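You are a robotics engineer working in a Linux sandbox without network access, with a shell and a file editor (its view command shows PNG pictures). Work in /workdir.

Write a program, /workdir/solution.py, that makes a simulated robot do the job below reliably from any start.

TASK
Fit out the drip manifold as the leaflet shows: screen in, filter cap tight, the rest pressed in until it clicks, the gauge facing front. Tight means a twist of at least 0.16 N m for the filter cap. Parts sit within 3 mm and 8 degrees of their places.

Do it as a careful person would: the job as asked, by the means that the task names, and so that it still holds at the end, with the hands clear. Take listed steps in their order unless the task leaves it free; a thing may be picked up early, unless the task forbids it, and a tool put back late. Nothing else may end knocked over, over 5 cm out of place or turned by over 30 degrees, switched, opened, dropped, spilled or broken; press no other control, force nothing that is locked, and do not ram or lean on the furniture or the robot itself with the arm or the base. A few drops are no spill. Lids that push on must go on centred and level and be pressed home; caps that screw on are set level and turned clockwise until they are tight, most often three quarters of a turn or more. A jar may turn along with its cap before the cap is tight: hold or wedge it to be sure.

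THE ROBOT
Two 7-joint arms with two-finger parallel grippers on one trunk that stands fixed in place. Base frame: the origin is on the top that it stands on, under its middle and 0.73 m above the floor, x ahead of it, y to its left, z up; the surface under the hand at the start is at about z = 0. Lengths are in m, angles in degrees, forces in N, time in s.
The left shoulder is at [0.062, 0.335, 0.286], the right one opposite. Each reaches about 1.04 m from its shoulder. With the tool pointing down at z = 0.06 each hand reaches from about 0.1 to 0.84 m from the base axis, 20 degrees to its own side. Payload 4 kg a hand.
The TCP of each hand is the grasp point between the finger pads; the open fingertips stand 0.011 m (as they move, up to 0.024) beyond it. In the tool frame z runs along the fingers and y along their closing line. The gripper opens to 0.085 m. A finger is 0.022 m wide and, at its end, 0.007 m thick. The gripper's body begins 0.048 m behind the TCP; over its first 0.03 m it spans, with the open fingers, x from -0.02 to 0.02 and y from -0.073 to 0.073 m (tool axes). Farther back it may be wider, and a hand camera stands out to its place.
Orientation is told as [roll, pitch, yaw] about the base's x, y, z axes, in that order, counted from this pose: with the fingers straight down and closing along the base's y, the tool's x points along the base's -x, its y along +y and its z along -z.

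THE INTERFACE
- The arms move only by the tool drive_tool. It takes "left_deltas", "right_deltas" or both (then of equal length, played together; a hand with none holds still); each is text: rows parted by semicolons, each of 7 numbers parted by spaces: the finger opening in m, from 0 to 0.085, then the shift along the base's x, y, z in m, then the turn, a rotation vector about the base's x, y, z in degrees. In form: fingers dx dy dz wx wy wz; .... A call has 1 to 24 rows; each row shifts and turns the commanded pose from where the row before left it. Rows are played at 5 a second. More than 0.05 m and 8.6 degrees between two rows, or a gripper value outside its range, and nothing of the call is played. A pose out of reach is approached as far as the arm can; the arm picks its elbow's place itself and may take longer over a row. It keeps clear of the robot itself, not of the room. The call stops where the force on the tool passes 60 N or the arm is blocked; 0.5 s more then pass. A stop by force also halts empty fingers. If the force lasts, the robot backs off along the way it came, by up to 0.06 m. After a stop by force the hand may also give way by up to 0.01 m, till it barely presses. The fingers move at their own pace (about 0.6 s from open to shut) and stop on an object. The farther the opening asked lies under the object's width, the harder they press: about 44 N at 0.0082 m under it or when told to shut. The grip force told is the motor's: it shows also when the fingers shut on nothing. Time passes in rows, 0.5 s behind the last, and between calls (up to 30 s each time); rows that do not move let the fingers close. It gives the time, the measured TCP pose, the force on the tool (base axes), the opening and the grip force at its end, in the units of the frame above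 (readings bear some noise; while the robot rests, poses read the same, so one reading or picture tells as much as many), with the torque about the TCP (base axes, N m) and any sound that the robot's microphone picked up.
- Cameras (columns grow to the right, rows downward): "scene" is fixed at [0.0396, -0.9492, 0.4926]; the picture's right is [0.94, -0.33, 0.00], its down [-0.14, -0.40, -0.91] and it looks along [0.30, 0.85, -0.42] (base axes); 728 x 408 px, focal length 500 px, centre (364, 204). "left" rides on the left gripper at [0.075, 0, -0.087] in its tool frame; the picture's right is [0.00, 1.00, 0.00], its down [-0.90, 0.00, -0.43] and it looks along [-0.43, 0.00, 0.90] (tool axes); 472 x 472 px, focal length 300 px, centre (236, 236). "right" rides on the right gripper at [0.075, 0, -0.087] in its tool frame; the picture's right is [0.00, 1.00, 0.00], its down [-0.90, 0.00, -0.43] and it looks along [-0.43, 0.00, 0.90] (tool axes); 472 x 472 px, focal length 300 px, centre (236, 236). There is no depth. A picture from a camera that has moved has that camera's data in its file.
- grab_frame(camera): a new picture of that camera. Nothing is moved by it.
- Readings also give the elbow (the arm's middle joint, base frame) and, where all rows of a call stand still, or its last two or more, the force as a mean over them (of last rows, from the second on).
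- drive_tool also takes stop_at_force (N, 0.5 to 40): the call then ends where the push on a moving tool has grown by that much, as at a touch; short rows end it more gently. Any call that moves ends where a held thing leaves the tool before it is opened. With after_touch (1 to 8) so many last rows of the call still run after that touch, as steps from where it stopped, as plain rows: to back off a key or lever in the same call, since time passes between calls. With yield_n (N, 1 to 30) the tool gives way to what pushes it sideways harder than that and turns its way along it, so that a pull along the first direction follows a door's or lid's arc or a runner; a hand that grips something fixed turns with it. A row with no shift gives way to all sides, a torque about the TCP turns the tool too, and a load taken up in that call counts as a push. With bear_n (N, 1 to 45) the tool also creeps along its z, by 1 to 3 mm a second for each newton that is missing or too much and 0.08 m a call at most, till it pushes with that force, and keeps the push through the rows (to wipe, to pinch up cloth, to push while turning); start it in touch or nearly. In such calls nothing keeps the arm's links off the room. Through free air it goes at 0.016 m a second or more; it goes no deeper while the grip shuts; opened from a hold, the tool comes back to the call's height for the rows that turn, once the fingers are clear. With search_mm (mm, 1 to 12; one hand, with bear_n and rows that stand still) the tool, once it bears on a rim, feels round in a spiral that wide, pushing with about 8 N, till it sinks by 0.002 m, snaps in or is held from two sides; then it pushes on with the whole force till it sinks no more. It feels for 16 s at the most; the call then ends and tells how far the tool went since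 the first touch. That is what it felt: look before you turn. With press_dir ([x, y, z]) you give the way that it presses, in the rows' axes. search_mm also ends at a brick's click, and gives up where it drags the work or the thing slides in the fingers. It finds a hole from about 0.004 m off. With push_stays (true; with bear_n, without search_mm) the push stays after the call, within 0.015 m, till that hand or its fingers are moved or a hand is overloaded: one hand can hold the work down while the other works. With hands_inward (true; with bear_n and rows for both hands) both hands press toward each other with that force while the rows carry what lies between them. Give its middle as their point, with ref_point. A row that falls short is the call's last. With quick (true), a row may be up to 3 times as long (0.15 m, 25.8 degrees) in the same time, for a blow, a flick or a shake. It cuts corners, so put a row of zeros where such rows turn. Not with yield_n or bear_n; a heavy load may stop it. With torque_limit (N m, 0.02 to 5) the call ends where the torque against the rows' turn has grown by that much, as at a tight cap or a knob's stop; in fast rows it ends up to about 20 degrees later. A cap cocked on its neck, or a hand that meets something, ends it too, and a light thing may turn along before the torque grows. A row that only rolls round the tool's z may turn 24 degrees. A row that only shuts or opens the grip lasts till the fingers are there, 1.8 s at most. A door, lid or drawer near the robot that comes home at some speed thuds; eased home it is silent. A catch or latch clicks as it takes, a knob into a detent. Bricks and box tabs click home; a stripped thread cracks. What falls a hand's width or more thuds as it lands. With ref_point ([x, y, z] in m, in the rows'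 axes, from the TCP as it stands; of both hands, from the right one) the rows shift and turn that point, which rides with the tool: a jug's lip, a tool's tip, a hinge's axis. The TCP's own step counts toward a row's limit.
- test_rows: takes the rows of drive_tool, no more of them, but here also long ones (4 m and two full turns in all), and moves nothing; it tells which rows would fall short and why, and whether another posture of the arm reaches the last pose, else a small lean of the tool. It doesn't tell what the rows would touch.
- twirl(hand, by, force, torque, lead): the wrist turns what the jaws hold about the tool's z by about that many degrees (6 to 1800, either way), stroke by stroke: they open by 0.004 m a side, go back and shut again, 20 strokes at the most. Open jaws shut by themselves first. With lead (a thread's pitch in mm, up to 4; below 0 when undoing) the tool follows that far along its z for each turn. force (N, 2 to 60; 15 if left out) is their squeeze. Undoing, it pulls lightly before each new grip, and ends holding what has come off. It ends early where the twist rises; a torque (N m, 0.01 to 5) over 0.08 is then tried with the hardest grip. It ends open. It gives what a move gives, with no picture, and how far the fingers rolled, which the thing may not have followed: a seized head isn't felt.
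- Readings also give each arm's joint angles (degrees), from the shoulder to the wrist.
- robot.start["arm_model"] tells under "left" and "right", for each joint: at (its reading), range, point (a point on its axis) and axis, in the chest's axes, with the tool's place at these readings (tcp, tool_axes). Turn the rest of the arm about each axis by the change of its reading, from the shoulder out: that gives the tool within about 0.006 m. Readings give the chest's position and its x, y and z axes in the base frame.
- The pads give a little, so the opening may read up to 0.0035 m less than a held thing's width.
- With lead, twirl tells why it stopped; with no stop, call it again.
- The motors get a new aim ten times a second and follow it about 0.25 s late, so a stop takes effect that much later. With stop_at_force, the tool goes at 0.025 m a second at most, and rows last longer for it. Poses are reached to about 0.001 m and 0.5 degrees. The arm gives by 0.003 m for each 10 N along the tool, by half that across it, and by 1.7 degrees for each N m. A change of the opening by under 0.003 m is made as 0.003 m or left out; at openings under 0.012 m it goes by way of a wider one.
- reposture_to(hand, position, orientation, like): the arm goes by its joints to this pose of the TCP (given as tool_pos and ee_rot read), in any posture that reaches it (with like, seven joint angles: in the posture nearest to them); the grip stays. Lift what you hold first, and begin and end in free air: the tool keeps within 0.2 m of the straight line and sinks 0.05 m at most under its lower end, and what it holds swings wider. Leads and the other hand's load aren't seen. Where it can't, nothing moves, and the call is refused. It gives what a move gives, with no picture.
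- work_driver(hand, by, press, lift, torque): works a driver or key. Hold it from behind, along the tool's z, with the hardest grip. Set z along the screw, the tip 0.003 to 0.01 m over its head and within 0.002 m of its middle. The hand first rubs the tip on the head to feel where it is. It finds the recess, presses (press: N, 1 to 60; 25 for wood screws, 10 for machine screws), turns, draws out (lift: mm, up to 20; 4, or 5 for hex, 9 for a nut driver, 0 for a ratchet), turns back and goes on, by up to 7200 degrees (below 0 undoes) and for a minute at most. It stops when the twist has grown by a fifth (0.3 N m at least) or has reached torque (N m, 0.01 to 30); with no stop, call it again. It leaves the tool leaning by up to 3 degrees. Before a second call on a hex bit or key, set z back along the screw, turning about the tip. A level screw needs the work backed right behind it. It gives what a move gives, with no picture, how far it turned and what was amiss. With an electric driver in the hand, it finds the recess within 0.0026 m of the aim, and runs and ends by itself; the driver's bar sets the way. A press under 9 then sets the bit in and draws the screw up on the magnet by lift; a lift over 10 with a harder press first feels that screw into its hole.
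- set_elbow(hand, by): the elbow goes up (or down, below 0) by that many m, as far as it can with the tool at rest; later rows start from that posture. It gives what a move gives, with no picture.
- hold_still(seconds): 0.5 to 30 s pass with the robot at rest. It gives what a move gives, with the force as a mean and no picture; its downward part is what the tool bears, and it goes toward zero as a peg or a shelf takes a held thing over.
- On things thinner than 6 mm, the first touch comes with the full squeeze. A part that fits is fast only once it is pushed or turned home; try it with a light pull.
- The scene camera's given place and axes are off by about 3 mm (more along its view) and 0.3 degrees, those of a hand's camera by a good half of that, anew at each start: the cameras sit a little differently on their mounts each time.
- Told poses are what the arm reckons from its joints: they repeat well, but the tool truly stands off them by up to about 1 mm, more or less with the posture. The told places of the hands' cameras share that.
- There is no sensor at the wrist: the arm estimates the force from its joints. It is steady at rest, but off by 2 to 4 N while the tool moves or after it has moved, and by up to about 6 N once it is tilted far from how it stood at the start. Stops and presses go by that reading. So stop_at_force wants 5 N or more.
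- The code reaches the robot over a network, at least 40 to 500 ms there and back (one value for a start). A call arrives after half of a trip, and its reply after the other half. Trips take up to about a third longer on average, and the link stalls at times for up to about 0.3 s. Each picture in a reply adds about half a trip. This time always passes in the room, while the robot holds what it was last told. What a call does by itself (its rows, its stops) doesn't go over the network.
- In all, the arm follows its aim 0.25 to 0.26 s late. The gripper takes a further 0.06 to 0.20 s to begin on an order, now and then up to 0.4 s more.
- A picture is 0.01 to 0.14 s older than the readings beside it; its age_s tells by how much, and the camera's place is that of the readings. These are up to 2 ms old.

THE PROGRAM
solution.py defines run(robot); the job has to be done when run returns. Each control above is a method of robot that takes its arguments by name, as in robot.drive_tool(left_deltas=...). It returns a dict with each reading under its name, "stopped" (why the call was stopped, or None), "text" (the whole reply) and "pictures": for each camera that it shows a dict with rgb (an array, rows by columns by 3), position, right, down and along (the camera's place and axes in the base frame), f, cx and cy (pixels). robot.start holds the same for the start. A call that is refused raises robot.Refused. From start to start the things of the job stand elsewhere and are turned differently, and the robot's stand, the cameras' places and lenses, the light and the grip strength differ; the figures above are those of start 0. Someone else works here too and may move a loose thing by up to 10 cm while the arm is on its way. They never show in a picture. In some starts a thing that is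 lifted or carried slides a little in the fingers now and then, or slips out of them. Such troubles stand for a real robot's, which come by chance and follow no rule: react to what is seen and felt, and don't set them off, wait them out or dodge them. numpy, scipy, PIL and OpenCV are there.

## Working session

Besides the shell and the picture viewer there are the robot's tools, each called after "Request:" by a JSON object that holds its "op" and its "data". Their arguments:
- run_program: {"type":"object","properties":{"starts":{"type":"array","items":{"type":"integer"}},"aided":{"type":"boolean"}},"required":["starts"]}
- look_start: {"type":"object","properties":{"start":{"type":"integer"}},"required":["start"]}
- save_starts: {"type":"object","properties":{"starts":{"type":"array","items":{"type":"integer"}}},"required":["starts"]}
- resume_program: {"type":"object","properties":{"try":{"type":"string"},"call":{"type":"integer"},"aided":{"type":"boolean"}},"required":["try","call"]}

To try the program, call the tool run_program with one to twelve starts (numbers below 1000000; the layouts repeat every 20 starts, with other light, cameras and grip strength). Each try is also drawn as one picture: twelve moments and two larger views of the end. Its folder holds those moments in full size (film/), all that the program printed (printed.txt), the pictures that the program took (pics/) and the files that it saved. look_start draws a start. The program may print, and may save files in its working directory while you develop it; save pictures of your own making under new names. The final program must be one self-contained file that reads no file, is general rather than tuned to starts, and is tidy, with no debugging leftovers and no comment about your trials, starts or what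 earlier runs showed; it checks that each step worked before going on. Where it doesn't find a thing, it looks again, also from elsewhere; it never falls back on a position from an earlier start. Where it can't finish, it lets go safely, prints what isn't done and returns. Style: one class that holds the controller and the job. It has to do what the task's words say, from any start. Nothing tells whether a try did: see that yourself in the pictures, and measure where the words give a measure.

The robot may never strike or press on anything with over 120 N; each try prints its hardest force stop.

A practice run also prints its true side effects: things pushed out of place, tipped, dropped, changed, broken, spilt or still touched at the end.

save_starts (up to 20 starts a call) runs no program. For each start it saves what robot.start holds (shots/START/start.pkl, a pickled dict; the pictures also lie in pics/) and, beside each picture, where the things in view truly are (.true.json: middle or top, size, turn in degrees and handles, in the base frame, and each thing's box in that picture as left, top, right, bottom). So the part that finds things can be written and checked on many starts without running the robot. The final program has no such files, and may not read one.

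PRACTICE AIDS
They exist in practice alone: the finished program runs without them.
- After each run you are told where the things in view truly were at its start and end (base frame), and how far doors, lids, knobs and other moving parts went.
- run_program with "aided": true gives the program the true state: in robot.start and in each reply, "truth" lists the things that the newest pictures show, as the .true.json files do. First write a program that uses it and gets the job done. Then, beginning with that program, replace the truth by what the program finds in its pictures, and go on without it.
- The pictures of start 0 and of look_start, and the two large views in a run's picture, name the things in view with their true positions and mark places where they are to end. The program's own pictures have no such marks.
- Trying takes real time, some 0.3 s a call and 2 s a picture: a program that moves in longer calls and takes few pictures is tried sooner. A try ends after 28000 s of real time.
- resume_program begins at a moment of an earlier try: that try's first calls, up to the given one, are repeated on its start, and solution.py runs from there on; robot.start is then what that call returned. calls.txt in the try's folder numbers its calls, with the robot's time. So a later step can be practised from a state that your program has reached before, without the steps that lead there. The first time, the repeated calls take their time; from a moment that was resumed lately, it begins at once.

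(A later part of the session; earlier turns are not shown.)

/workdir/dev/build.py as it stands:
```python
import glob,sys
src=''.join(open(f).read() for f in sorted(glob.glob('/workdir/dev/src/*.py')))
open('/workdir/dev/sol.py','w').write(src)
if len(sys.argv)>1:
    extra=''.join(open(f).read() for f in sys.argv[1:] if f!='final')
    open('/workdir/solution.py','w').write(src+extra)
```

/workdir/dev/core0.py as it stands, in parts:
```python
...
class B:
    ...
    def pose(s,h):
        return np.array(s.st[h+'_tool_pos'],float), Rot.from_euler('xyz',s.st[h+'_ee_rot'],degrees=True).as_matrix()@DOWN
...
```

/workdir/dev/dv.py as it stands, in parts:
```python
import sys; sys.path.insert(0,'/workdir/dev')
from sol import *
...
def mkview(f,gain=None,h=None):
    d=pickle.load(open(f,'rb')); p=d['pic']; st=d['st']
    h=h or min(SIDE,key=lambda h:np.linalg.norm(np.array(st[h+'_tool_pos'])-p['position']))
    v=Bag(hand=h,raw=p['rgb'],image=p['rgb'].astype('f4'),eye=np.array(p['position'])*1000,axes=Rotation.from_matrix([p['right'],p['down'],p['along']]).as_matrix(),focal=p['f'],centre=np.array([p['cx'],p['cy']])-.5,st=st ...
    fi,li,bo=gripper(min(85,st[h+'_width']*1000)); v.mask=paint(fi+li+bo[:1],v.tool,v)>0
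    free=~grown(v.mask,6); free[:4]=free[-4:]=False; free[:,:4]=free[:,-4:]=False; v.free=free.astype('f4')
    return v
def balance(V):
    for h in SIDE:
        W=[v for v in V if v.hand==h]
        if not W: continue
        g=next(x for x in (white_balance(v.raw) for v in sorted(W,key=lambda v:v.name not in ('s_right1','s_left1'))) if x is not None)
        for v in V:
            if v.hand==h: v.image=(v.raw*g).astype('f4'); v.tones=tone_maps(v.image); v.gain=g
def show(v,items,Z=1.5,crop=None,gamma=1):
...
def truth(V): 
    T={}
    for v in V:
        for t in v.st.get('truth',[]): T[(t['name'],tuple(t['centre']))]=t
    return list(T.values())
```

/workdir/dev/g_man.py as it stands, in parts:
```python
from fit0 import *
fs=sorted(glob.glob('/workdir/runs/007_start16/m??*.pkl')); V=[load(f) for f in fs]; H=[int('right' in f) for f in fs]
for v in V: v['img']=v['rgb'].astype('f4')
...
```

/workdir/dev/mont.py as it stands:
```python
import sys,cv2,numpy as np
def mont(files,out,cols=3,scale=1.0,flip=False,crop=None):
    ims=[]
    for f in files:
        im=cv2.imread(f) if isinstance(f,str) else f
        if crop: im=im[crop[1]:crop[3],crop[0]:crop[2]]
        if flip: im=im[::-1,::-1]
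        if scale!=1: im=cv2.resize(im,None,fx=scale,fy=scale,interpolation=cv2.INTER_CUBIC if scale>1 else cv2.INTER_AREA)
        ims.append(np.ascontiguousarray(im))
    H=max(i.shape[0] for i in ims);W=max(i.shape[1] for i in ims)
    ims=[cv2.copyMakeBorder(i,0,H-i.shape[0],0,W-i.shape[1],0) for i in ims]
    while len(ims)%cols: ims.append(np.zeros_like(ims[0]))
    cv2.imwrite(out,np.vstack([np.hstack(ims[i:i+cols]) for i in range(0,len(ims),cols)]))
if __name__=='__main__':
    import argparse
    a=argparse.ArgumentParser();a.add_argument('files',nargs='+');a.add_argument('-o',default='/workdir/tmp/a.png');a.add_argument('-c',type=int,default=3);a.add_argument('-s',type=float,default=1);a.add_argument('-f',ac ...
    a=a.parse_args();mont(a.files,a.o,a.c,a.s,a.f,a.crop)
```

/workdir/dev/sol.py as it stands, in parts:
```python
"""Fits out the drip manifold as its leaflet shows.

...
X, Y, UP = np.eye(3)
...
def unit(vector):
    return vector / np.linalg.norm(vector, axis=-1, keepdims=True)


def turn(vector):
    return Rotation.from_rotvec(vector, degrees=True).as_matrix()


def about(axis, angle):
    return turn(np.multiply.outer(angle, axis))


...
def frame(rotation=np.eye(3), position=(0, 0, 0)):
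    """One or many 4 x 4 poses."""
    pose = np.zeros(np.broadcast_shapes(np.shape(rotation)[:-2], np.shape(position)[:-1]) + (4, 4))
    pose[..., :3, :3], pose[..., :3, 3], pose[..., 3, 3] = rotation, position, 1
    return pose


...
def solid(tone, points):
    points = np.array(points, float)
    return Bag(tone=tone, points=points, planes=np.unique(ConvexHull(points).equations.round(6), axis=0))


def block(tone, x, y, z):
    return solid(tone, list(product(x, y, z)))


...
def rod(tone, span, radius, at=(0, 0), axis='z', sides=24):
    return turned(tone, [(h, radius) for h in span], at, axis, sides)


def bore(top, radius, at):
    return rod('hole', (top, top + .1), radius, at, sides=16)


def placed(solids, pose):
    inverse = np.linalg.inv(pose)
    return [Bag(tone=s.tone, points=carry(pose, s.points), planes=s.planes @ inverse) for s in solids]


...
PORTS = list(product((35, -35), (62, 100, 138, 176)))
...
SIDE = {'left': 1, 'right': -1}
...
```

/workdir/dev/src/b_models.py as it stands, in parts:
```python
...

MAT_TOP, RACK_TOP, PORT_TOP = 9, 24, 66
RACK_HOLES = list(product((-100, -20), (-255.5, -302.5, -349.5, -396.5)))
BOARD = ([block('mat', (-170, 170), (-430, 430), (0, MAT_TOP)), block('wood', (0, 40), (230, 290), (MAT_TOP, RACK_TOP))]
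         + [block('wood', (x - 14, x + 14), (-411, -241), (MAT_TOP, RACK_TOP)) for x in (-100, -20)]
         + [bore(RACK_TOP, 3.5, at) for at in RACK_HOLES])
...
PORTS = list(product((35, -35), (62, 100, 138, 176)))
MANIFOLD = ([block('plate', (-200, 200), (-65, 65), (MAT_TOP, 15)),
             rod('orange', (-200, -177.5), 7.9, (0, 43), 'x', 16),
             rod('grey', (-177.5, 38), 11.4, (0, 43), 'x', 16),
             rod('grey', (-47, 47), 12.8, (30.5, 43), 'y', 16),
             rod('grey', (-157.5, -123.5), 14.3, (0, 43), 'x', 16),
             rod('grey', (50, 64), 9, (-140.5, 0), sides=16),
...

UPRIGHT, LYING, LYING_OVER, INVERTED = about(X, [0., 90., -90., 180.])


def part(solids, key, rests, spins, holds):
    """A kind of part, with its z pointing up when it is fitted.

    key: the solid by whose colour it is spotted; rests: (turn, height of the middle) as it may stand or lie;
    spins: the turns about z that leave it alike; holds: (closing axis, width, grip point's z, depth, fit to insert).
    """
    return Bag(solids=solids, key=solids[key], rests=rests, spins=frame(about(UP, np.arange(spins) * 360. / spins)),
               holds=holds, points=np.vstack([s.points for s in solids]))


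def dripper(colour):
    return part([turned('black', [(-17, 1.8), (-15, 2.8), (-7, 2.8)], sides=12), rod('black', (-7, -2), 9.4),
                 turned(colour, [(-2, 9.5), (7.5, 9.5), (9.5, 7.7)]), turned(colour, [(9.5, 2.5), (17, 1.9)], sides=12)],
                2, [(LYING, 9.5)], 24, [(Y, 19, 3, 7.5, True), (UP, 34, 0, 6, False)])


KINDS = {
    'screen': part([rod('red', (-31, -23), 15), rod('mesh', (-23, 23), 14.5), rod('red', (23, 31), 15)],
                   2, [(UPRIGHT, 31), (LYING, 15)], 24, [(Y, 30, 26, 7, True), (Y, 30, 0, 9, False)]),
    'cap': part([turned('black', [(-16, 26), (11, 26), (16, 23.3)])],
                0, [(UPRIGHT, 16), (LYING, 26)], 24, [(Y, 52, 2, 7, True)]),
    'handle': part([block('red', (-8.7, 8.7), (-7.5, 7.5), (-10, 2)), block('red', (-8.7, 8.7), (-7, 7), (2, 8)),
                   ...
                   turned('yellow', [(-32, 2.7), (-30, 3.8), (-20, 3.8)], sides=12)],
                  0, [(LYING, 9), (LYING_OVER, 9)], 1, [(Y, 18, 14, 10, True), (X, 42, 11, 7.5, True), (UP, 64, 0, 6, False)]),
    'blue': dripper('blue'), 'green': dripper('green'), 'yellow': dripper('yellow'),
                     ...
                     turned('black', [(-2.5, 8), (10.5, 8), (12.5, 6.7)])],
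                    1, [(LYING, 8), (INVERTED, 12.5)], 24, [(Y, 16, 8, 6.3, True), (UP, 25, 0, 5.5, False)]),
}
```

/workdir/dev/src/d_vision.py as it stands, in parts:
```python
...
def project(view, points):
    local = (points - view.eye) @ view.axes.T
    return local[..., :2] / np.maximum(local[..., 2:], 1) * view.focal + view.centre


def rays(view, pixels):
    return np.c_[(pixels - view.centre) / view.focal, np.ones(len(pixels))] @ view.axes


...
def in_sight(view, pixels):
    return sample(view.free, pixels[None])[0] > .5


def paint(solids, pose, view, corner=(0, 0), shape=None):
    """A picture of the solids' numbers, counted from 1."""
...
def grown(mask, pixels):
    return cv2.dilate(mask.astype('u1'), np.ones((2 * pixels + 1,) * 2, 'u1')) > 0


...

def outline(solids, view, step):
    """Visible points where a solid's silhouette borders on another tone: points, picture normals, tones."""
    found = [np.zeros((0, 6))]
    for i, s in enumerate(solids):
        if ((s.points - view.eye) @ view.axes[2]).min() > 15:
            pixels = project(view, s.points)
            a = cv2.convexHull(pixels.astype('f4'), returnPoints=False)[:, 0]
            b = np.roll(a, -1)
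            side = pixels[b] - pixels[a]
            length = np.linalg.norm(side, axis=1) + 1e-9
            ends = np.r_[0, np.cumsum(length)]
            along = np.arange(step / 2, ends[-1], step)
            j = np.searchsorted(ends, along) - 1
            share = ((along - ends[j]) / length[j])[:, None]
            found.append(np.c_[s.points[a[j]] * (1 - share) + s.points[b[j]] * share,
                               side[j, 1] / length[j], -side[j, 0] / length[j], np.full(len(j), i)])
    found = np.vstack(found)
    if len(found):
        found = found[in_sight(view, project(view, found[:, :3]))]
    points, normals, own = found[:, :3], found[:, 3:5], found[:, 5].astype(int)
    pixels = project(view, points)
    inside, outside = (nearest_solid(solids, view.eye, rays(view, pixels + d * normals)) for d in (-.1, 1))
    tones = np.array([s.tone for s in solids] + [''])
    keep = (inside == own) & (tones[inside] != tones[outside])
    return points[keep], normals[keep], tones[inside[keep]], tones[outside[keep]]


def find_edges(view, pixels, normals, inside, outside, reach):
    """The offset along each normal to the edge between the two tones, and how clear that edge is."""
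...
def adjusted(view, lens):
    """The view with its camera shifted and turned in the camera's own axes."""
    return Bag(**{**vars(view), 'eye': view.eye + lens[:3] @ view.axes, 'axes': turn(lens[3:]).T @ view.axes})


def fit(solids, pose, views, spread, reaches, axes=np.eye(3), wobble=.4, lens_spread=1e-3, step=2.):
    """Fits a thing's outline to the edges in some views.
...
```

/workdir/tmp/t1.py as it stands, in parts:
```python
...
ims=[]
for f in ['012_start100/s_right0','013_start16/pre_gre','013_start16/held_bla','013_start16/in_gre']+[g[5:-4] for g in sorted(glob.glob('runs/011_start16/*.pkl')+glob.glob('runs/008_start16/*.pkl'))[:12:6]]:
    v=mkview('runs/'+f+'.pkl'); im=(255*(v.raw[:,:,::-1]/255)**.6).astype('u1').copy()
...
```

View /workdir/tmp/a.png

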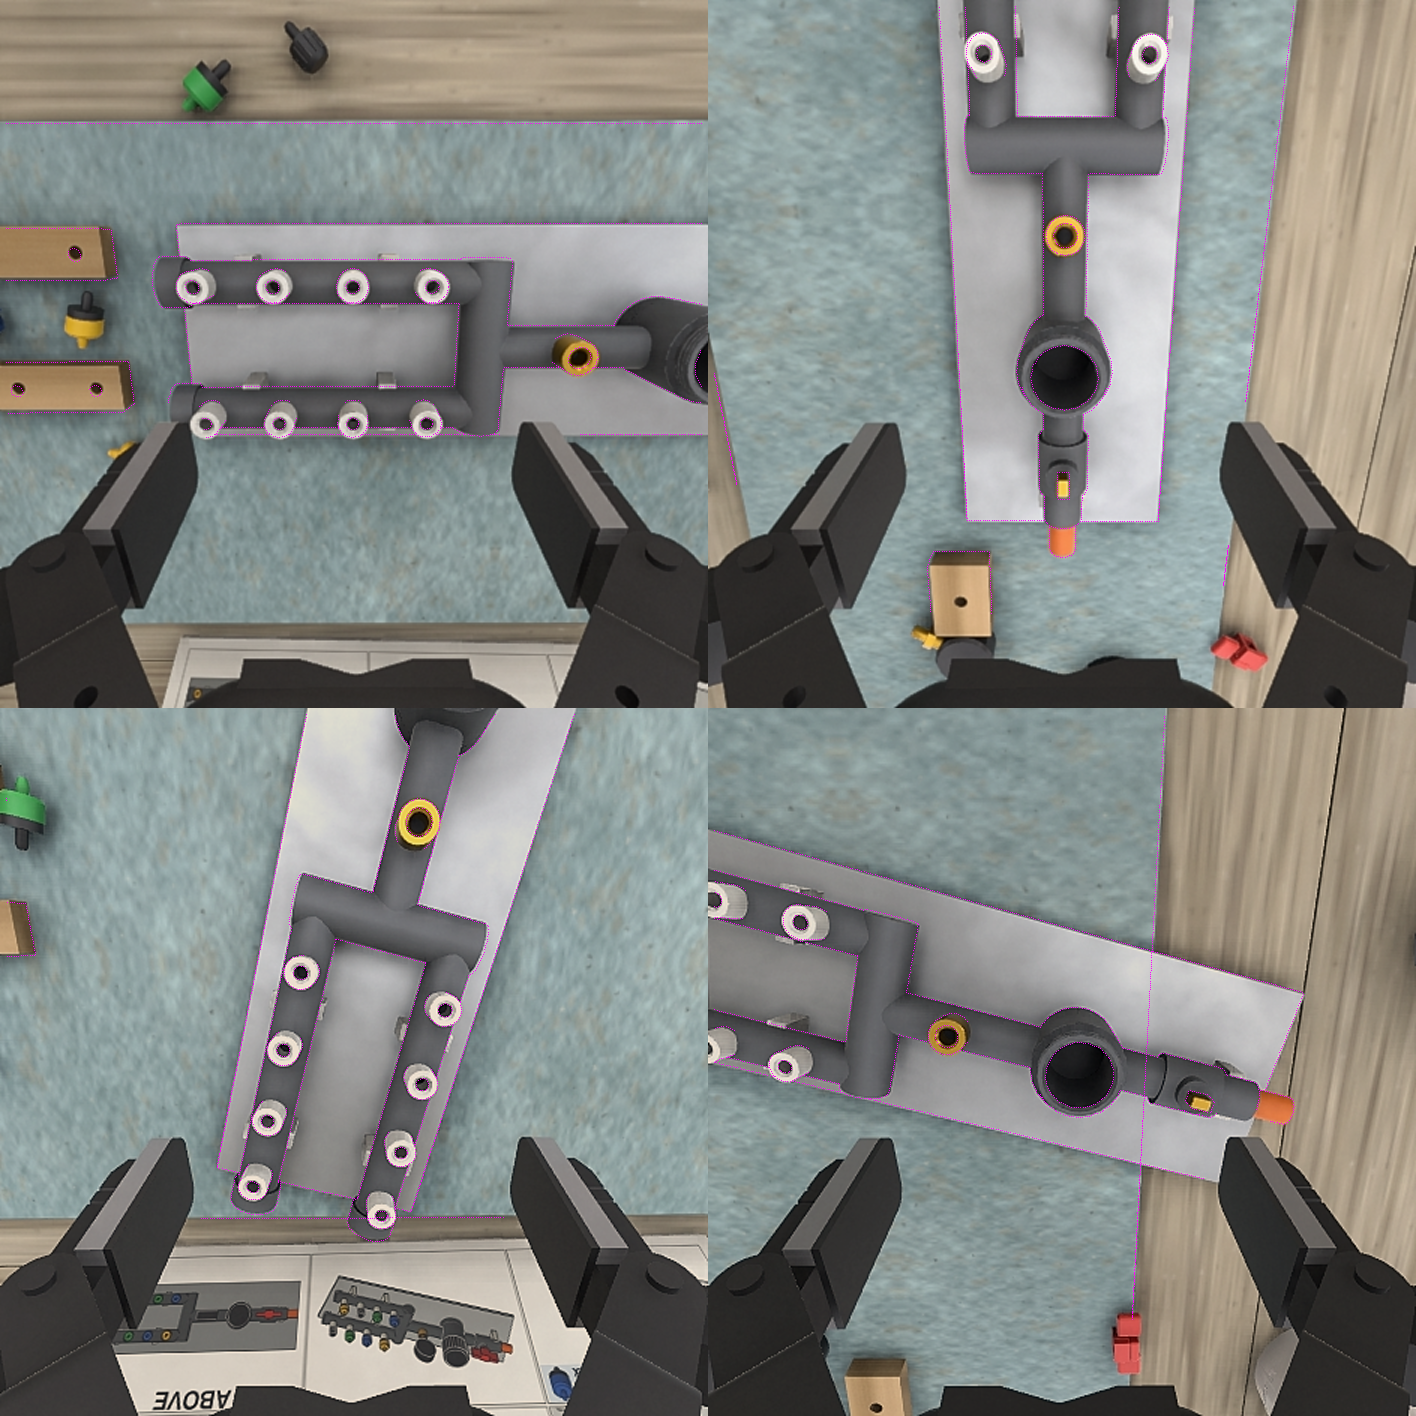

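```bash
cd /workdir; cat > dev/gba.py <<'E'
"""joint geometry BA. groups: list of dict(views, pose, spread, lens(optional init), lens_spread)"""
from dv import *
import inspect,sol,scipy.sparse as sp, scipy.sparse.linalg as spl
src=inspect.getsource(sol.outline).replace("np.zeros((0, 6))","np.zeros((0, 9))").replace("np.full(len(j), i)]","np.full(len(j), i), a[j], b[j], share]").replace("tones[outside[keep]]","tones[outside[keep]], found[keep,5:]").replace("def outline","def outline2")
exec(src)
def gba(build,g,groups,reaches=(3,2,2,1.5),wob=(.4,.05),step=3,gs=2.):
    keys=list(g); ng=len(keys); sig=[np.full(ng,gs)]; n=ng
    for G in groups:
        G['i']=n; sig+=[G['spread'],np.tile(G.get('ls',1)*np.array([1.5,1.5,1.5,.2,.2,.2]),2),np.tile(np.repeat(wob,3),len(G['views']))]; n+=18+6*len(G['views']); G['p']=G['pose']
    sig=np.concatenate(sig); x=np.zeros(n); g0=np.array([g[k] for k in keys],float)
    for reach in reaches:
        gv=g0+x[:ng]; base=build(dict(zip(keys,gv))); P0=np.vstack([s.points for s in base]); st=np.cumsum([0]+[len(s.points) for s in base])
        D=np.array([(np.vstack([s.points for s in build(dict(zip(keys,gv+.01*e)))])-P0)/.01 for e in np.eye(ng)])
        J=[];E=[];W=[]
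        for G in groups:
            i0=G['i']; pose=G['p']; model=placed(base,pose)
            for i,v in enumerate(G['views']):
                l=i0+6+6*list(SIDE).index(v.hand); o=i0+18+6*i
                v=adjusted(v,x[l:l+6]); v.eye=v.eye+x[o:o+3]; v=adjusted(v,np.r_[0,0,0,x[o+3:o+6]])
                P,N,a,b,ids=outline2(model,v,step)
                if len(P)<8: continue
                e,w=find_edges(v,project(v,P),N,a,b,reach); loc=(P-v.eye)@v.axes.T
                sl=np.c_[N,-(N*loc[:,:2]).sum(1)/loc[:,2]]*v.focal/loc[:,2:]; wd=sl@v.axes
                k=st[ids[:,0].astype(int)]; dP=D[:,k+ids[:,1].astype(int)]*(1-ids[:,3:])+D[:,k+ids[:,2].astype(int)]*ids[:,3:]
                r=np.zeros((len(P),n),'f4'); r[:,:ng]=(dP*(wd@pose[:3,:3])).sum(2).T; r[:,i0:i0+6]=np.c_[wd,np.radians(np.cross(P-pose[:3,3],wd))]
                r[:,l:l+6]=-np.c_[sl,np.radians(np.cross(loc,sl))]; r[:,o:o+3]=-wd; r[:,o+3:o+6]=r[:,l+3:l+6]
                J.append(sp.csr_matrix(r)); E.append(e); W.append(w)
        J=sp.vstack(J).astype(float); E=np.concatenate(E); W=np.concatenate(W); d=np.zeros(n)
        for _ in range(4):
            w=W**2/(1+((E-J@d)/(reach/3))**2); H=(J.T@J.multiply(w[:,None])).toarray()+np.diag(sig**-2.)
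            d=np.linalg.solve(H,J.T@(E*w)-x/sig**2)
        x+=d
        for G in groups: i0=G['i']; G['p']=frame(turn(x[i0+3:i0+6])@G['pose'][:3,:3],G['pose'][:3,3]+x[i0:i0+3]); G['x']=x[i0:i0+18+6*len(G['views'])]
    print('med',np.median(abs(E-J@d)[W>0]).round(3),{k:round(float(v),2) for k,v in zip(keys,g0+x[:ng])})
    return dict(zip(keys,g0+x[:ng]))
E
cat > tmp/t4.py <<'E'
import sys; sys.path.insert(0,'/workdir/dev')
from gba import *
def build(g):
    az=g['az']
    return ([block('plate',(-g['px'],g['px']),(-g['py'],g['py']),(9,g['pz'])),rod('orange',(g['o0'],g['o1']),g['or'],(0,az),'x',16),rod('grey',(g['o1'],38),g['pr'],(0,az),'x',16),
     rod('grey',(-g['xl'],g['xl']),g['xr'],(g['xu'],az),'y',16),rod('grey',(g['v0'],g['v1']),g['vr'],(0,az),'x',16),rod('grey',(50,g['s0']),9,(g['su'],0),sides=16),
     block('yellow',(g['su']-g['sx'],g['su']+g['sx']),(-g['sy'],g['sy']),(g['s0'],g['s1'])),
     rod('grey',(g['b0'],g['b1']),g['br'],(g['bu'],0)),rod('grey',(g['b1'],g['bz']),g['nr'],(g['bu'],0)),bore(g['bz'],g['bh'],(g['bu'],0)),
     rod('yellow',(az+g['g0'],g['gz']),g['gr'],(g['gu'],0),sides=16),bore(g['gz'],g['gh'],(g['gu'],0))]
     +[rod('grey',span,r,(y*g['ry']/35,az),'x',16) for y in (35,-35) for span,r in (((38,g['c0']),g['pr']),((g['c0'],g['c1']),g['cr']))]
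     +[rod('white',(az+g['t0'],g['tz']),g['tr'],(x+g['du'],y*g['ry']/35),sides=16) for y,x in PORTS]+[bore(g['tz'],g['hr'],(x+g['du'],y*g['ry']/35)) for y,x in PORTS])
g={'az':43,'px':200,'py':65,'pz':15,'o0':-200,'o1':-177.5,'or':7.9,'pr':11.4,'xl':47,'xr':12.8,'xu':30.5,'v0':-157.5,'v1':-123.5,'vr':14.3,'s0':64,'s1':74,'su':-140.5,'sx':5,'sy':3,'b0':18,'b1':66,'br':24,'bu':-78,'bz':77,'nr':21,'bh':16.2,'g0':9,'gz':67,'gr':9,'gu':-12,'gh':5.5,'ry':35,'c0':187,'c1':199,'cr':13.4,'t0':9,'tz':66,'tr':7.7,'hr':3.2,'du':0}
groups=[]
for s in ('012_start100','012_start101','012_start105','012_start111','012_start113','012_start117','007_start16'):
    V=[mkview(f) for f in sorted(glob.glob(f'runs/{s}/*.pkl'))]; balance(V); T={t['name']:t for t in truth(V)}.get('drip manifold',dict(centre=[.325,.08,.043]))
    groups.append(dict(views=V,pose=frame(about(UP,-90.),np.array(T['centre'])*1000-(0,0,43)),spread=[.01]*6))
g=gba(build,g,groups,(5,3,2,2,1.5,1.5))
for G in groups:
    w=G['x'][18:].reshape(-1,6); print(G['x'][6:18],'wob',w.std(0))
pickle.dump([G['x'] for G in groups],open('tmp/gx.pkl','wb'))
G=groups[-1]; ims=[]
for i in (0,3,11,14):
    v=G['views'][i]; l=6+6*list(SIDE).index(v.hand); v=adjusted(v,G['x'][l:l+6]); v.eye=v.eye+G['x'][18+6*i:21+6*i]; v=adjusted(v,np.r_[0,0,0,G['x'][21+6*i:24+6*i]]); ims.append(show(v,[(build(g),G['p'])],2.5,750))
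mont(ims,'tmp/a.png',2)
E
time python3 tmp/t4.py
```

```text
med 0.143 {'az': 36.15, 'px': 199.41, 'py': 64.28, 'pz': 10.8, 'o0': -199.94, 'o1': -177.78, 'or': 7.84, 'pr': 11.36, 'xl': 45.95, 'xr': 12.9, 'xu': 30.24, 'v0': -155.89, 'v1': -123.71, 'vr': 14.31, 's0': 65.28, 's1': 66.05, 'su': -139.87, 'sx': 4.62, 'sy': 2.49, 'b0': 11.07, 'b1': 60.03, 'br': 23.84, 'bu': -77.79, 'bz': 68.58, 'nr': 21.15, 'bh': 16.41, 'g0': 8.86, 'gz': 60.21, 'gr': 8.98, 'gu': -11.77, 'gh': 5.63, 'ry': 35.02, 'c0': 186.24, 'c1': 198.38, 'cr': 13.38, 't0': 9.9, 'tz': 59.14, 'tr': 7.75, 'hr': 3.22, 'du': 0.23}
[-0.66 -2.7   8.33  0.11  0.    0.04  1.2  -2.68  6.14  0.07 -0.01 -0.11] wob [0.4  0.29 0.32 0.04 0.05 0.02]
[ 0.03 -2.81  6.17 -0.11  0.2   0.09  0.74 -1.95  6.21  0.03  0.    0.11] wob [0.41 0.29 0.29 0.05 0.03 0.02]
[-0.09 -4.93 10.29 -0.   -0.08  0.16  0.17 -3.5   6.77  0.16  0.04  0.07] wob [0.41 0.33 0.16 0.04 0.04 0.02]
[-1.44 -2.25  6.28  0.11  0.13 -0.09  0.59  0.39  7.33 -0.09  0.04 -0.44] wob [0.17 0.57 0.35 0.06 0.04 0.02]
[-0.15 -1.92  5.55  0.03  0.11 -0.23 -1.21 -0.98  4.68  0.04 -0.11  0.11] wob [0.26 0.35 0.17 0.03 0.03 0.01]
[ 0.45 -2.4   8.52  0.13 -0.2   0.12  0.42 -2.05  4.92  0.1  -0.1  -0.05] wob [0.25 0.19 0.24 0.02 0.03 0.01]
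[-0.54 -2.82  8.87 -0.1  -0.08  0.11  0.56 -1.49  7.39 -0.2   0.09  0.08] wob [0.32 0.24 0.14 0.03 0.03 0.02]
real	0m14.343s
user	0m12.152s
sys	0m1.534s
```

View /workdir/tmp/a.png

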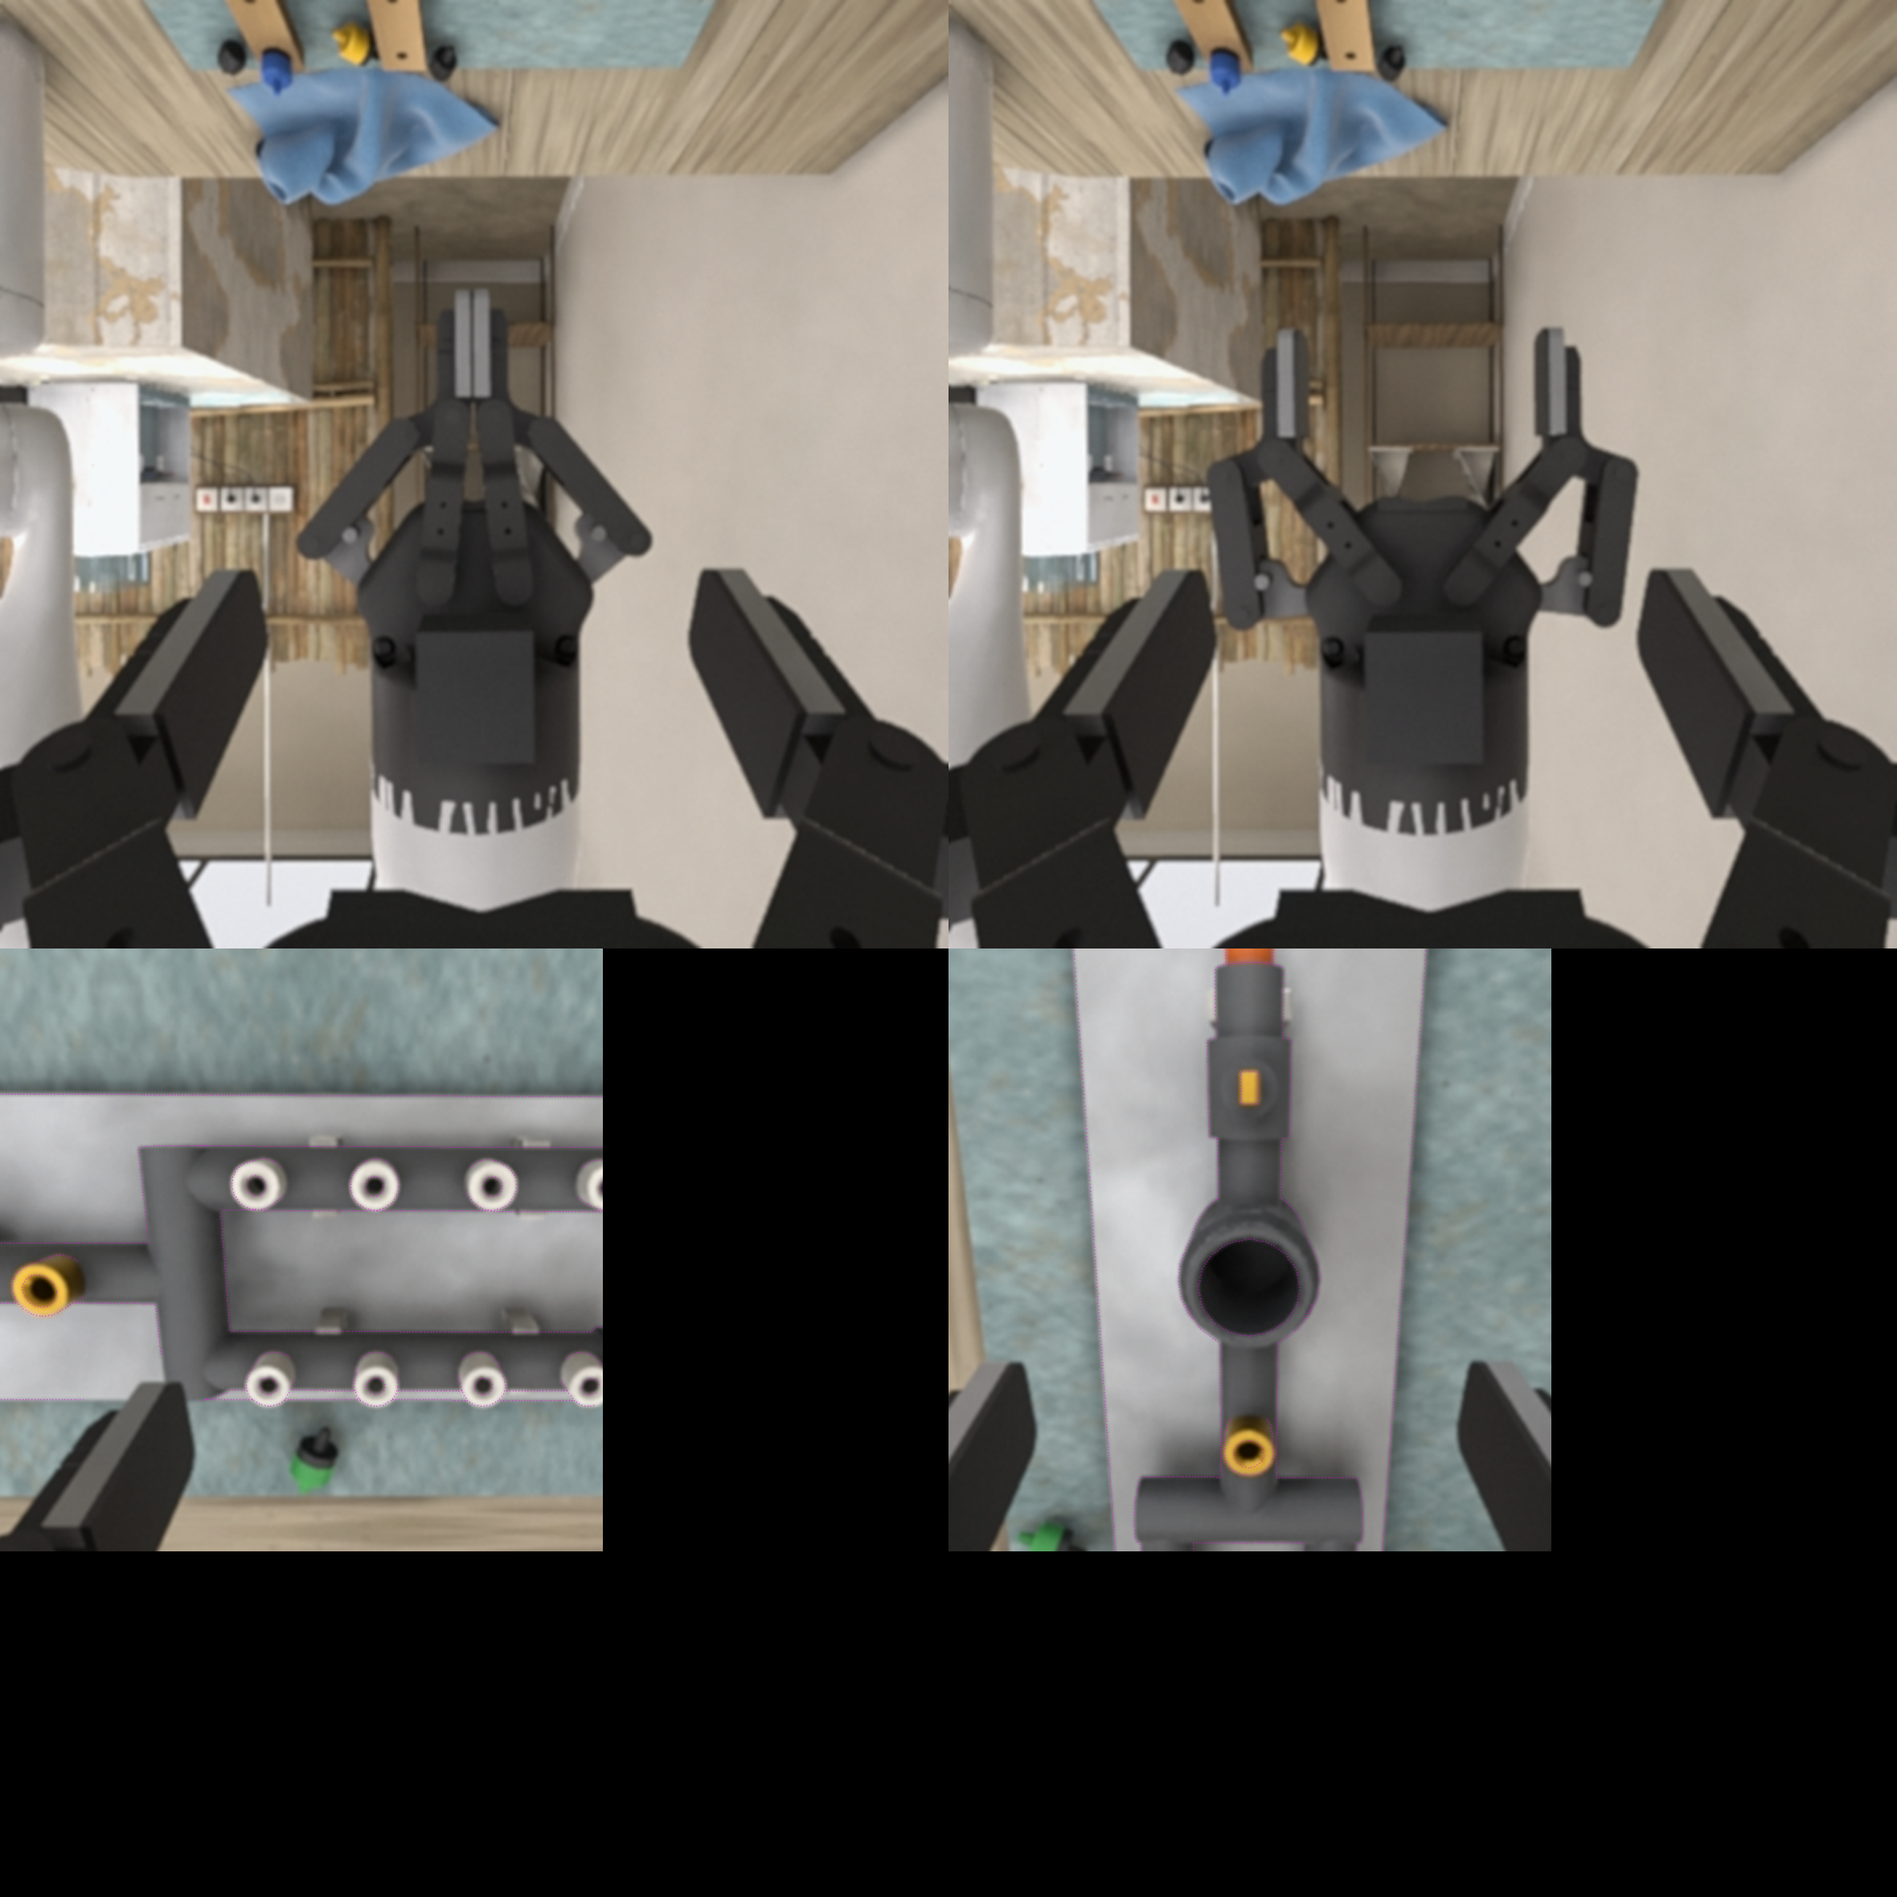

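```bash
cd /workdir; sed -i "s/(9,g\['pz'\])/(g['p0'],g['pz'])/; s/^g={'az':43,/g={'p0':9,'az':44,/; s/g\['gz'\]/68/g; s/'gz':67,//; s/'tz':66/'tz':67/; s/'pz':15/'pz':17/; s/runs\/{s}\/\*.pkl/runs\/{s}\/[smc][_0-9]*.pkl/; s/'007_start16'/'007_start16'/" tmp/t4.py; sed -i "s/for i in (0,3,11,14):/for i in (0,3,8,11):/; s/2.5,750/2,600/" tmp/t4.py; sed -i "s/spread=\[.01\]\*6/spread=[.01]*6,ls=.6/" tmp/t4.py; ls runs/007_start16/*.pkl | head -30 | xargs -n1 basename | tr '\n' ' '; sed -i "s/\[smc\]\[_0-9\]\*.pkl/[smc]*.pkl/" tmp/t4.py; python3 tmp/t4.py
```

```text
g00.pkl g28.pkl g56.pkl g85.pkl gfront2.pkl gside.pkl gside2.pkl m00left.pkl m01left.pkl m02left.pkl m03left.pkl m04left.pkl m05left.pkl m06left.pkl m07left.pkl m08right.pkl m09right.pkl m10right.pkl m11right.pkl m12right.pkl m13right.pkl m14right.pkl m15right.pkl own28.pkl med 0.143 {'p0': 17.86, 'az': 43.97, 'px': 199.44, 'py': 64.3, 'pz': 18.32, 'o0': -199.75, 'o1': -177.66, 'or': 7.82, 'pr': 11.35, 'xl': 45.92, 'xr': 12.89, 'xu': 30.19, 'v0': -155.81, 'v1': -123.65, 'vr': 14.3, 's0': 64.19, 's1': 74.09, 'su': -139.77, 'sx': 4.48, 'sy': 2.44, 'b0': 18.77, 'b1': 67.65, 'br': 23.83, 'bu': -77.78, 'bz': 76.31, 'nr': 21.16, 'bh': 16.4, 'g0': 8.76, 'gr': 8.97, 'gu': -11.78, 'gh': 5.63, 'ry': 34.99, 'c0': 186.08, 'c1': 198.2, 'cr': 13.36, 't0': 9.9, 'tz': 66.91, 'tr': 7.75, 'hr': 3.22, 'du': 0.13}
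[-0.36 -0.43  1.26  0.13 -0.01  0.04  1.02 -0.31 -1.    0.08  0.01 -0.1 ] wob [0.34 0.26 0.29 0.03 0.05 0.02]
[ 0.17 -0.59 -0.99 -0.07  0.15  0.08  0.68  0.32 -0.84  0.03  0.    0.11] wob [0.31 0.29 0.28 0.04 0.03 0.02]
[ 0.12 -2.49  3.13  0.04 -0.08  0.15  0.06 -1.08 -0.34  0.17  0.04  0.06] wob [0.33 0.25 0.14 0.03 0.04 0.02]
[-1.17 -0.03 -0.89  0.13  0.09 -0.1   0.51  2.37  0.1  -0.1   0.06 -0.42] wob [0.16 0.42 0.36 0.05 0.03 0.02]
[ 0.    0.37 -1.61  0.04  0.1  -0.21 -1.18  1.08 -2.46  0.03 -0.09  0.11] wob [0.19 0.23 0.2  0.03 0.03 0.02]
[ 0.48 -0.33  1.37  0.14 -0.19  0.12  0.28  0.07 -2.29  0.1  -0.08 -0.04] wob [0.23 0.19 0.17 0.02 0.03 0.01]
[-0.53 -0.65  1.55 -0.07 -0.08  0.11  0.59  0.75  0.12 -0.17  0.09  0.07] wob [0.24 0.26 0.17 0.03 0.03 0.02]
```

```bash
cd /workdir; python3 - <<'E'
p='dev/src/b_models.py'; s=open(p).read()
a=s.index("MANIFOLD = ("); b=s.index("UPRIGHT, LYING")
s=s[:a]+'''MANIFOLD = ([block('plate', (-199.6, 199.2), (-64.3, 64.3), (17.8, 18.3)),
             rod('orange', (-200, -178), 7.8, (0, 44), 'x', 16),
             rod('grey', (-178, 38), 11.35, (0, 44), 'x', 16),
             rod('grey', (-46, 46), 12.9, (30, 44), 'y', 16),
             rod('grey', (-156, -124), 14.3, (0, 44), 'x', 16),
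             rod('grey', (50, 64), 9, (-140, 0), sides=16),
             block('yellow', (-144.5, -135.5), (-2.45, 2.45), (64, 74)),
             rod('grey', (18.5, 67.6), 23.8, (-78, 0)), rod('grey', (67.6, 76.3), 21.2, (-78, 0)), bore(76.3, 16.4, (-78, 0)),
             rod('yellow', (53, 68), 9, (-12, 0), sides=16), bore(68, 5.6, (-12, 0))]
            + [rod('grey', span, radius, (y, 44), 'x', 16)
               for y in (35, -35) for span, radius in (((38, 186), 11.35), ((186, 198), 13.4))]
            + [rod('white', (54, PORT_TOP), 7.75, (x, y), sides=16) for y, x in PORTS]
            + [bore(PORT_TOP, 3.2, (x, y)) for y, x in PORTS])

'''+s[b:]
s=s.replace("MAT_TOP, RACK_TOP, PORT_TOP = 9, 24, 66","MAT_TOP, RACK_TOP, PORT_TOP = 9, 24, 67")
s=s.replace("def part(solids, key, rests, spins, holds):","def part(solids, key, rests, spins, holds, racked=None):")
s=s.replace('''fit to insert).
    """''','''fit to insert);
    racked: the height of its middle where it may stand in a hole of the board.
    """''').replace("holds=holds, points","holds=holds, racked=racked, points")
s=s.replace("(UP, 34, 0, 6, False)])","(UP, 34, 0, 6, False)], 30)").replace("(UP, 64, 0, 6, False)])","(UP, 64, 0, 6, False)], 45)").replace("(UP, 25, 0, 5.5, False)])","(UP, 25, 0, 5.5, False)], 26)")
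open(p,'w').write(s)
E
cat >> dev/src/d_vision.py <<'E'
def on_level(view, pixel, height):
    ray = rays(view, np.reshape(pixel, (1, 2)))[0]
    return view.eye + ray * (height - view.eye[2]) / min(ray[2], -.05)


def ground(supports, point):
    """The height of the flat thing under a point."""
    under = [s for s in supports if (s.planes[abs(s.planes[:, 2]) < .5] @ np.r_[point, 1] <= 0).all()]
    return max([s.points[:, 2].max() for s in under], default=0)


def likeness(solids, pose, view):
    """How well the pixels that a thing would cover show its tones, from -1 to 1, and those pixels."""
    canvas = paint(solids, pose, view) * (view.free > 0)
    votes = [view.tones[s.tone][canvas == i + 1] for i, s in enumerate(solids) if s.tone in view.tones]
    votes = np.concatenate(votes)
    return (votes.mean() if len(votes) > 40 else np.nan), canvas > 0


def blobs(view, kind, taken):
    """Middles of the patches that have the colour and about the size of the kind's key solid."""
    patch = (cv2.GaussianBlur(view.tones[kind.key.tone], (0, 0), 1) > 0) & (view.free > 0) & ~taken
    depth = cv2.distanceTransform(patch.astype('u1'), cv2.DIST_L2, 5)
    half = np.ptp(kind.key.points, axis=0) / 2
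    rows, columns = np.nonzero((depth >= cv2.dilate(depth, np.ones((5, 5), 'u1'))) & (depth > 2))
    found = []
    for i in np.argsort(-depth[rows, columns]):
        pixel = np.array([columns[i], rows[i]], float)
        scale = view.focal / ((on_level(view, pixel, 20) - view.eye) @ view.axes[2])
        if all(np.linalg.norm(pixel - other) > 1.2 * half.max() * scale for other in found):
            if .55 * half.min() < depth[rows[i], columns[i]] / scale < 1.45 * half.max():
                found.append(pixel)
    return found


def guesses(view, kind, pixel, supports):
    """For each way that a part may rest, the yaw and place at which it best covers the patch at a pixel."""
    key, found = kind.key.points.mean(0), []
    levels = sorted({0} | {s.points[:, 2].max() for s in supports}, reverse=True)
    ways = []
    for rest, height in kind.rests:
        lift = height + (rest @ key)[2]
        ways.append((rest, height + next(z for z in levels if ground(supports, on_level(view, pixel, z + lift)) >= z)))
    if kind.racked and ground(supports, on_level(view, pixel, kind.racked + key[2])) == RACK_TOP:
        ways.append((UPRIGHT, kind.racked))
    for rest, height in ways:
        middle = on_level(view, pixel, height + (rest @ key)[2])
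        scale = view.focal / ((middle - view.eye) @ view.axes[2])
        half, play = int(np.linalg.norm(kind.points - key, axis=1).max() * scale * 1.15) + 2, int(8 * scale)
        side = 2 * (half + play) + 1
        crops = {s.tone: cv2.getRectSubPix(view.tones[s.tone], (side, side), tuple(pixel))
                 for s in kind.solids if s.tone in view.tones}
        best = (0, None)
        for yaw in [0.] if len(kind.spins) > 2 and abs(rest[2, 2]) > .9 else np.arange(0, 360, 15.):
            rotation = about(UP, yaw) @ rest
            canvas = paint(kind.solids, frame(rotation, middle - rotation @ key), view, pixel - half, (2 * half + 1,) * 2)
            score = sum(cv2.matchTemplate(crop, np.array([0] + [s.tone == tone for s in kind.solids], 'f4')[canvas], cv2.TM_CCORR)
                        for tone, crop in crops.items())
            _, top, _, at = cv2.minMaxLoc(score)
            if top > max(best[0], .2 * np.count_nonzero(canvas)):
                best = top, frame(rotation, on_level(view, pixel + at - play, middle[2]) - rotation @ key)
        found += [best] if best[0] else []
    return [pose for score, pose in found if score > .85 * max(other for other, _ in found)]


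def levelled(kind, pose):
    """The same pose of a round part, spun so that its y axis is level."""
    axis = pose[:3, 2]
    if len(kind.spins) <= 2 or abs(axis[2]) > .999:
        return pose
    side = unit(np.cross(UP, axis))
    return frame(np.c_[np.cross(side, axis), side, axis], pose[:3, 3])


def settle(kind, pose, views, supports):
    """Fits a loose part freely, then on its support if it is that near to resting flat."""
    pose, support, _ = fit(kind.solids, pose, views, (4, 4, 4, 10, 10, 12), (5, 3, 2, 2), step=1.5)
    level = ground(supports, pose[:3, 3])
    ways = [(rest, level + height) for rest, height in kind.rests]
    for rest, height in ways + [(UPRIGHT, kind.racked)] * (bool(kind.racked) and level == RACK_TOP):
        up = pose[:3, :3] @ rest[2]
        if len(kind.spins) > 2 and abs(rest[2, 2]) < .1:
            up = unit(UP - pose[:3, 2] * pose[2, 2] + 1e-9)
        if up[2] > np.cos(np.radians(7)) and abs(pose[2, 3] - height) < 2.5:
            flat = frame(turn(np.degrees(np.cross(up, UP))) @ pose[:3, :3], np.r_[pose[:2, 3], height])
            pose, support, _ = fit(kind.solids, flat, views, (3, 3, .2, .5, .5, 8), (3, 2), step=1.5)
            break
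    return levelled(kind, pose), support


def find_parts(views, names, known, supports, within):
    """The loose parts in some views. known: solids that are none; within: tells whether a place counts."""
    taken = [grown(paint(known, frame(), view), 2) for view in views]
    found = []
    for name in names:
        kind, mine = KINDS[name], []
        for view, mask in zip(views, taken):
            for pixel in blobs(view, kind, mask):
                for guess in guesses(view, kind, pixel, supports) if within(on_level(view, pixel, 20)) else []:
                    pose, edges = settle(kind, guess, views, supports)
                    tones, covers = zip(*(likeness(kind.solids, pose, other) for other in views))
                    areas = np.array([cover.sum() for cover in covers]) * np.isfinite(tones) * np.isfinite(edges)
                    if areas.any():
                        tone, edge = (np.nansum(areas * np.array(x)) / areas.sum() for x in (tones, edges))
                        mine.append(Bag(name=name, pose=pose, tone=tone, edge=edge, covers=covers,
                                        weight=tone * edge * areas.sum(), seen=np.count_nonzero(areas)))
        found += [thing for thing in mine if thing.tone > .3 and thing.edge > .45]
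    parts = []
    for thing in sorted(found, key=lambda thing: -thing.weight):
        shared = sum((cover & mask).sum() for cover, mask in zip(thing.covers, taken))
        if shared < .55 * sum(cover.sum() for cover in thing.covers):
            taken = [mask | cover for cover, mask in zip(thing.covers, taken)]
            parts.append(thing)
    return parts


E
python3 dev/build.py; cat > tmp/t5.py <<'E'
import sys; sys.path.insert(0,'/workdir/dev')
from dv import *
NM={'filter screen':'screen','filter cap':'cap','valve handle':'handle','pressure gauge':'gauge','blue dripper':'blue','green dripper':'green','yellow dripper':'yellow','black stopper':'stopper'}
def setup(s):
    V=[mkview(f) for f in sorted(glob.glob(f'runs/012_start{s}/*.pkl'))]; balance(V); TT=truth(V); T={t['name']:t for t in TT}
    B=frame(position=np.array(T['manifold work board']['centre'])*(1000,1000,0)); M=frame(about(UP,T['drip manifold']['yaw']),np.array(T['drip manifold']['centre'])*1000-(0,0,43))
    M,sup,lens=fit(MANIFOLD,M,V,(10,10,1,.3,1,4),(7,5,3,2,2),axes=M[:3,:3],lens_spread=1,step=3)
    V=[adjusted(v,lens[v.hand]) for v in V]
    return V,B,M,[(NM[t['name']],np.array(t['centre'])*1000,t['tilt']) for t in TT if t['name'] in NM]
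if __name__=='__main__':
  ims=[]
  for s in (100,101,103,105,111,112,113,117):
    V,B,M,TT=setup(s); sup=placed(BOARD[:4],B)+placed(MANIFOLD[:1],M); known=placed(MANIFOLD[1:],M)
    within=lambda p:-290<p[0]-B[0,3]<180 and abs(p[1]-B[1,3])<590
    t0=time.time(); got=[]
    for v in V:
        P=find_parts([v],list(KINDS),known,sup,within); o=[]
        for p in P:
            d,t=min(((np.linalg.norm(p.pose[:3,3]-c),i) for i,(n,c,_) in enumerate(TT) if n==p.name),default=(999,-1))
            if d<12: got.append(t)
            if d>3.5: o.append(f'{p.name}{p.pose[:3,3].round()} d{d:.0f} t{p.tone:.2f} e{p.edge:.2f}')
        for i,(n,c,_) in enumerate(TT):
            u=project(v,c)
            if in_sight(v,u+np.array([[0,0],[15,15],[-15,15],[15,-15],[-15,-15]])).all() and not any(p.name==n and np.linalg.norm(p.pose[:3,3]-c)<12 for p in P): o.append('MISS '+n+str(c))
        if o: print(s,v.name,len(P),*o,sep=' | ')
    print(s,'found',len(set(got)),'of',len(TT),'%.1fs'%(time.time()-t0))
E
python3 tmp/t5.py
```

```text
Traceback (most recent call last):
  File "/workdir/tmp/t5.py", line 17, in <module>
    P=find_parts([v],list(KINDS),known,sup,within); o=[]
  File "/workdir/dev/sol.py", line 495, in find_parts
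    pose, edges = settle(kind, guess, views, supports)
                  ~~~~~~^^^^^^^^^^^^^^^^^^^^^^^^^^^^^^
  File "/workdir/dev/sol.py", line 475, in settle
    for rest, height in ways + [(UPRIGHT, kind.racked)] * (bool(kind.racked) and level == RACK_TOP):
                               ~~~~~~~~~~~~~~~~~~~~~~~~~^~~~~~~~~~~~~~~~~~~~~~~~~~~~~~~~~~~~~~~~~~~
TypeError: can't multiply sequence by non-int of type 'numpy.bool'
```

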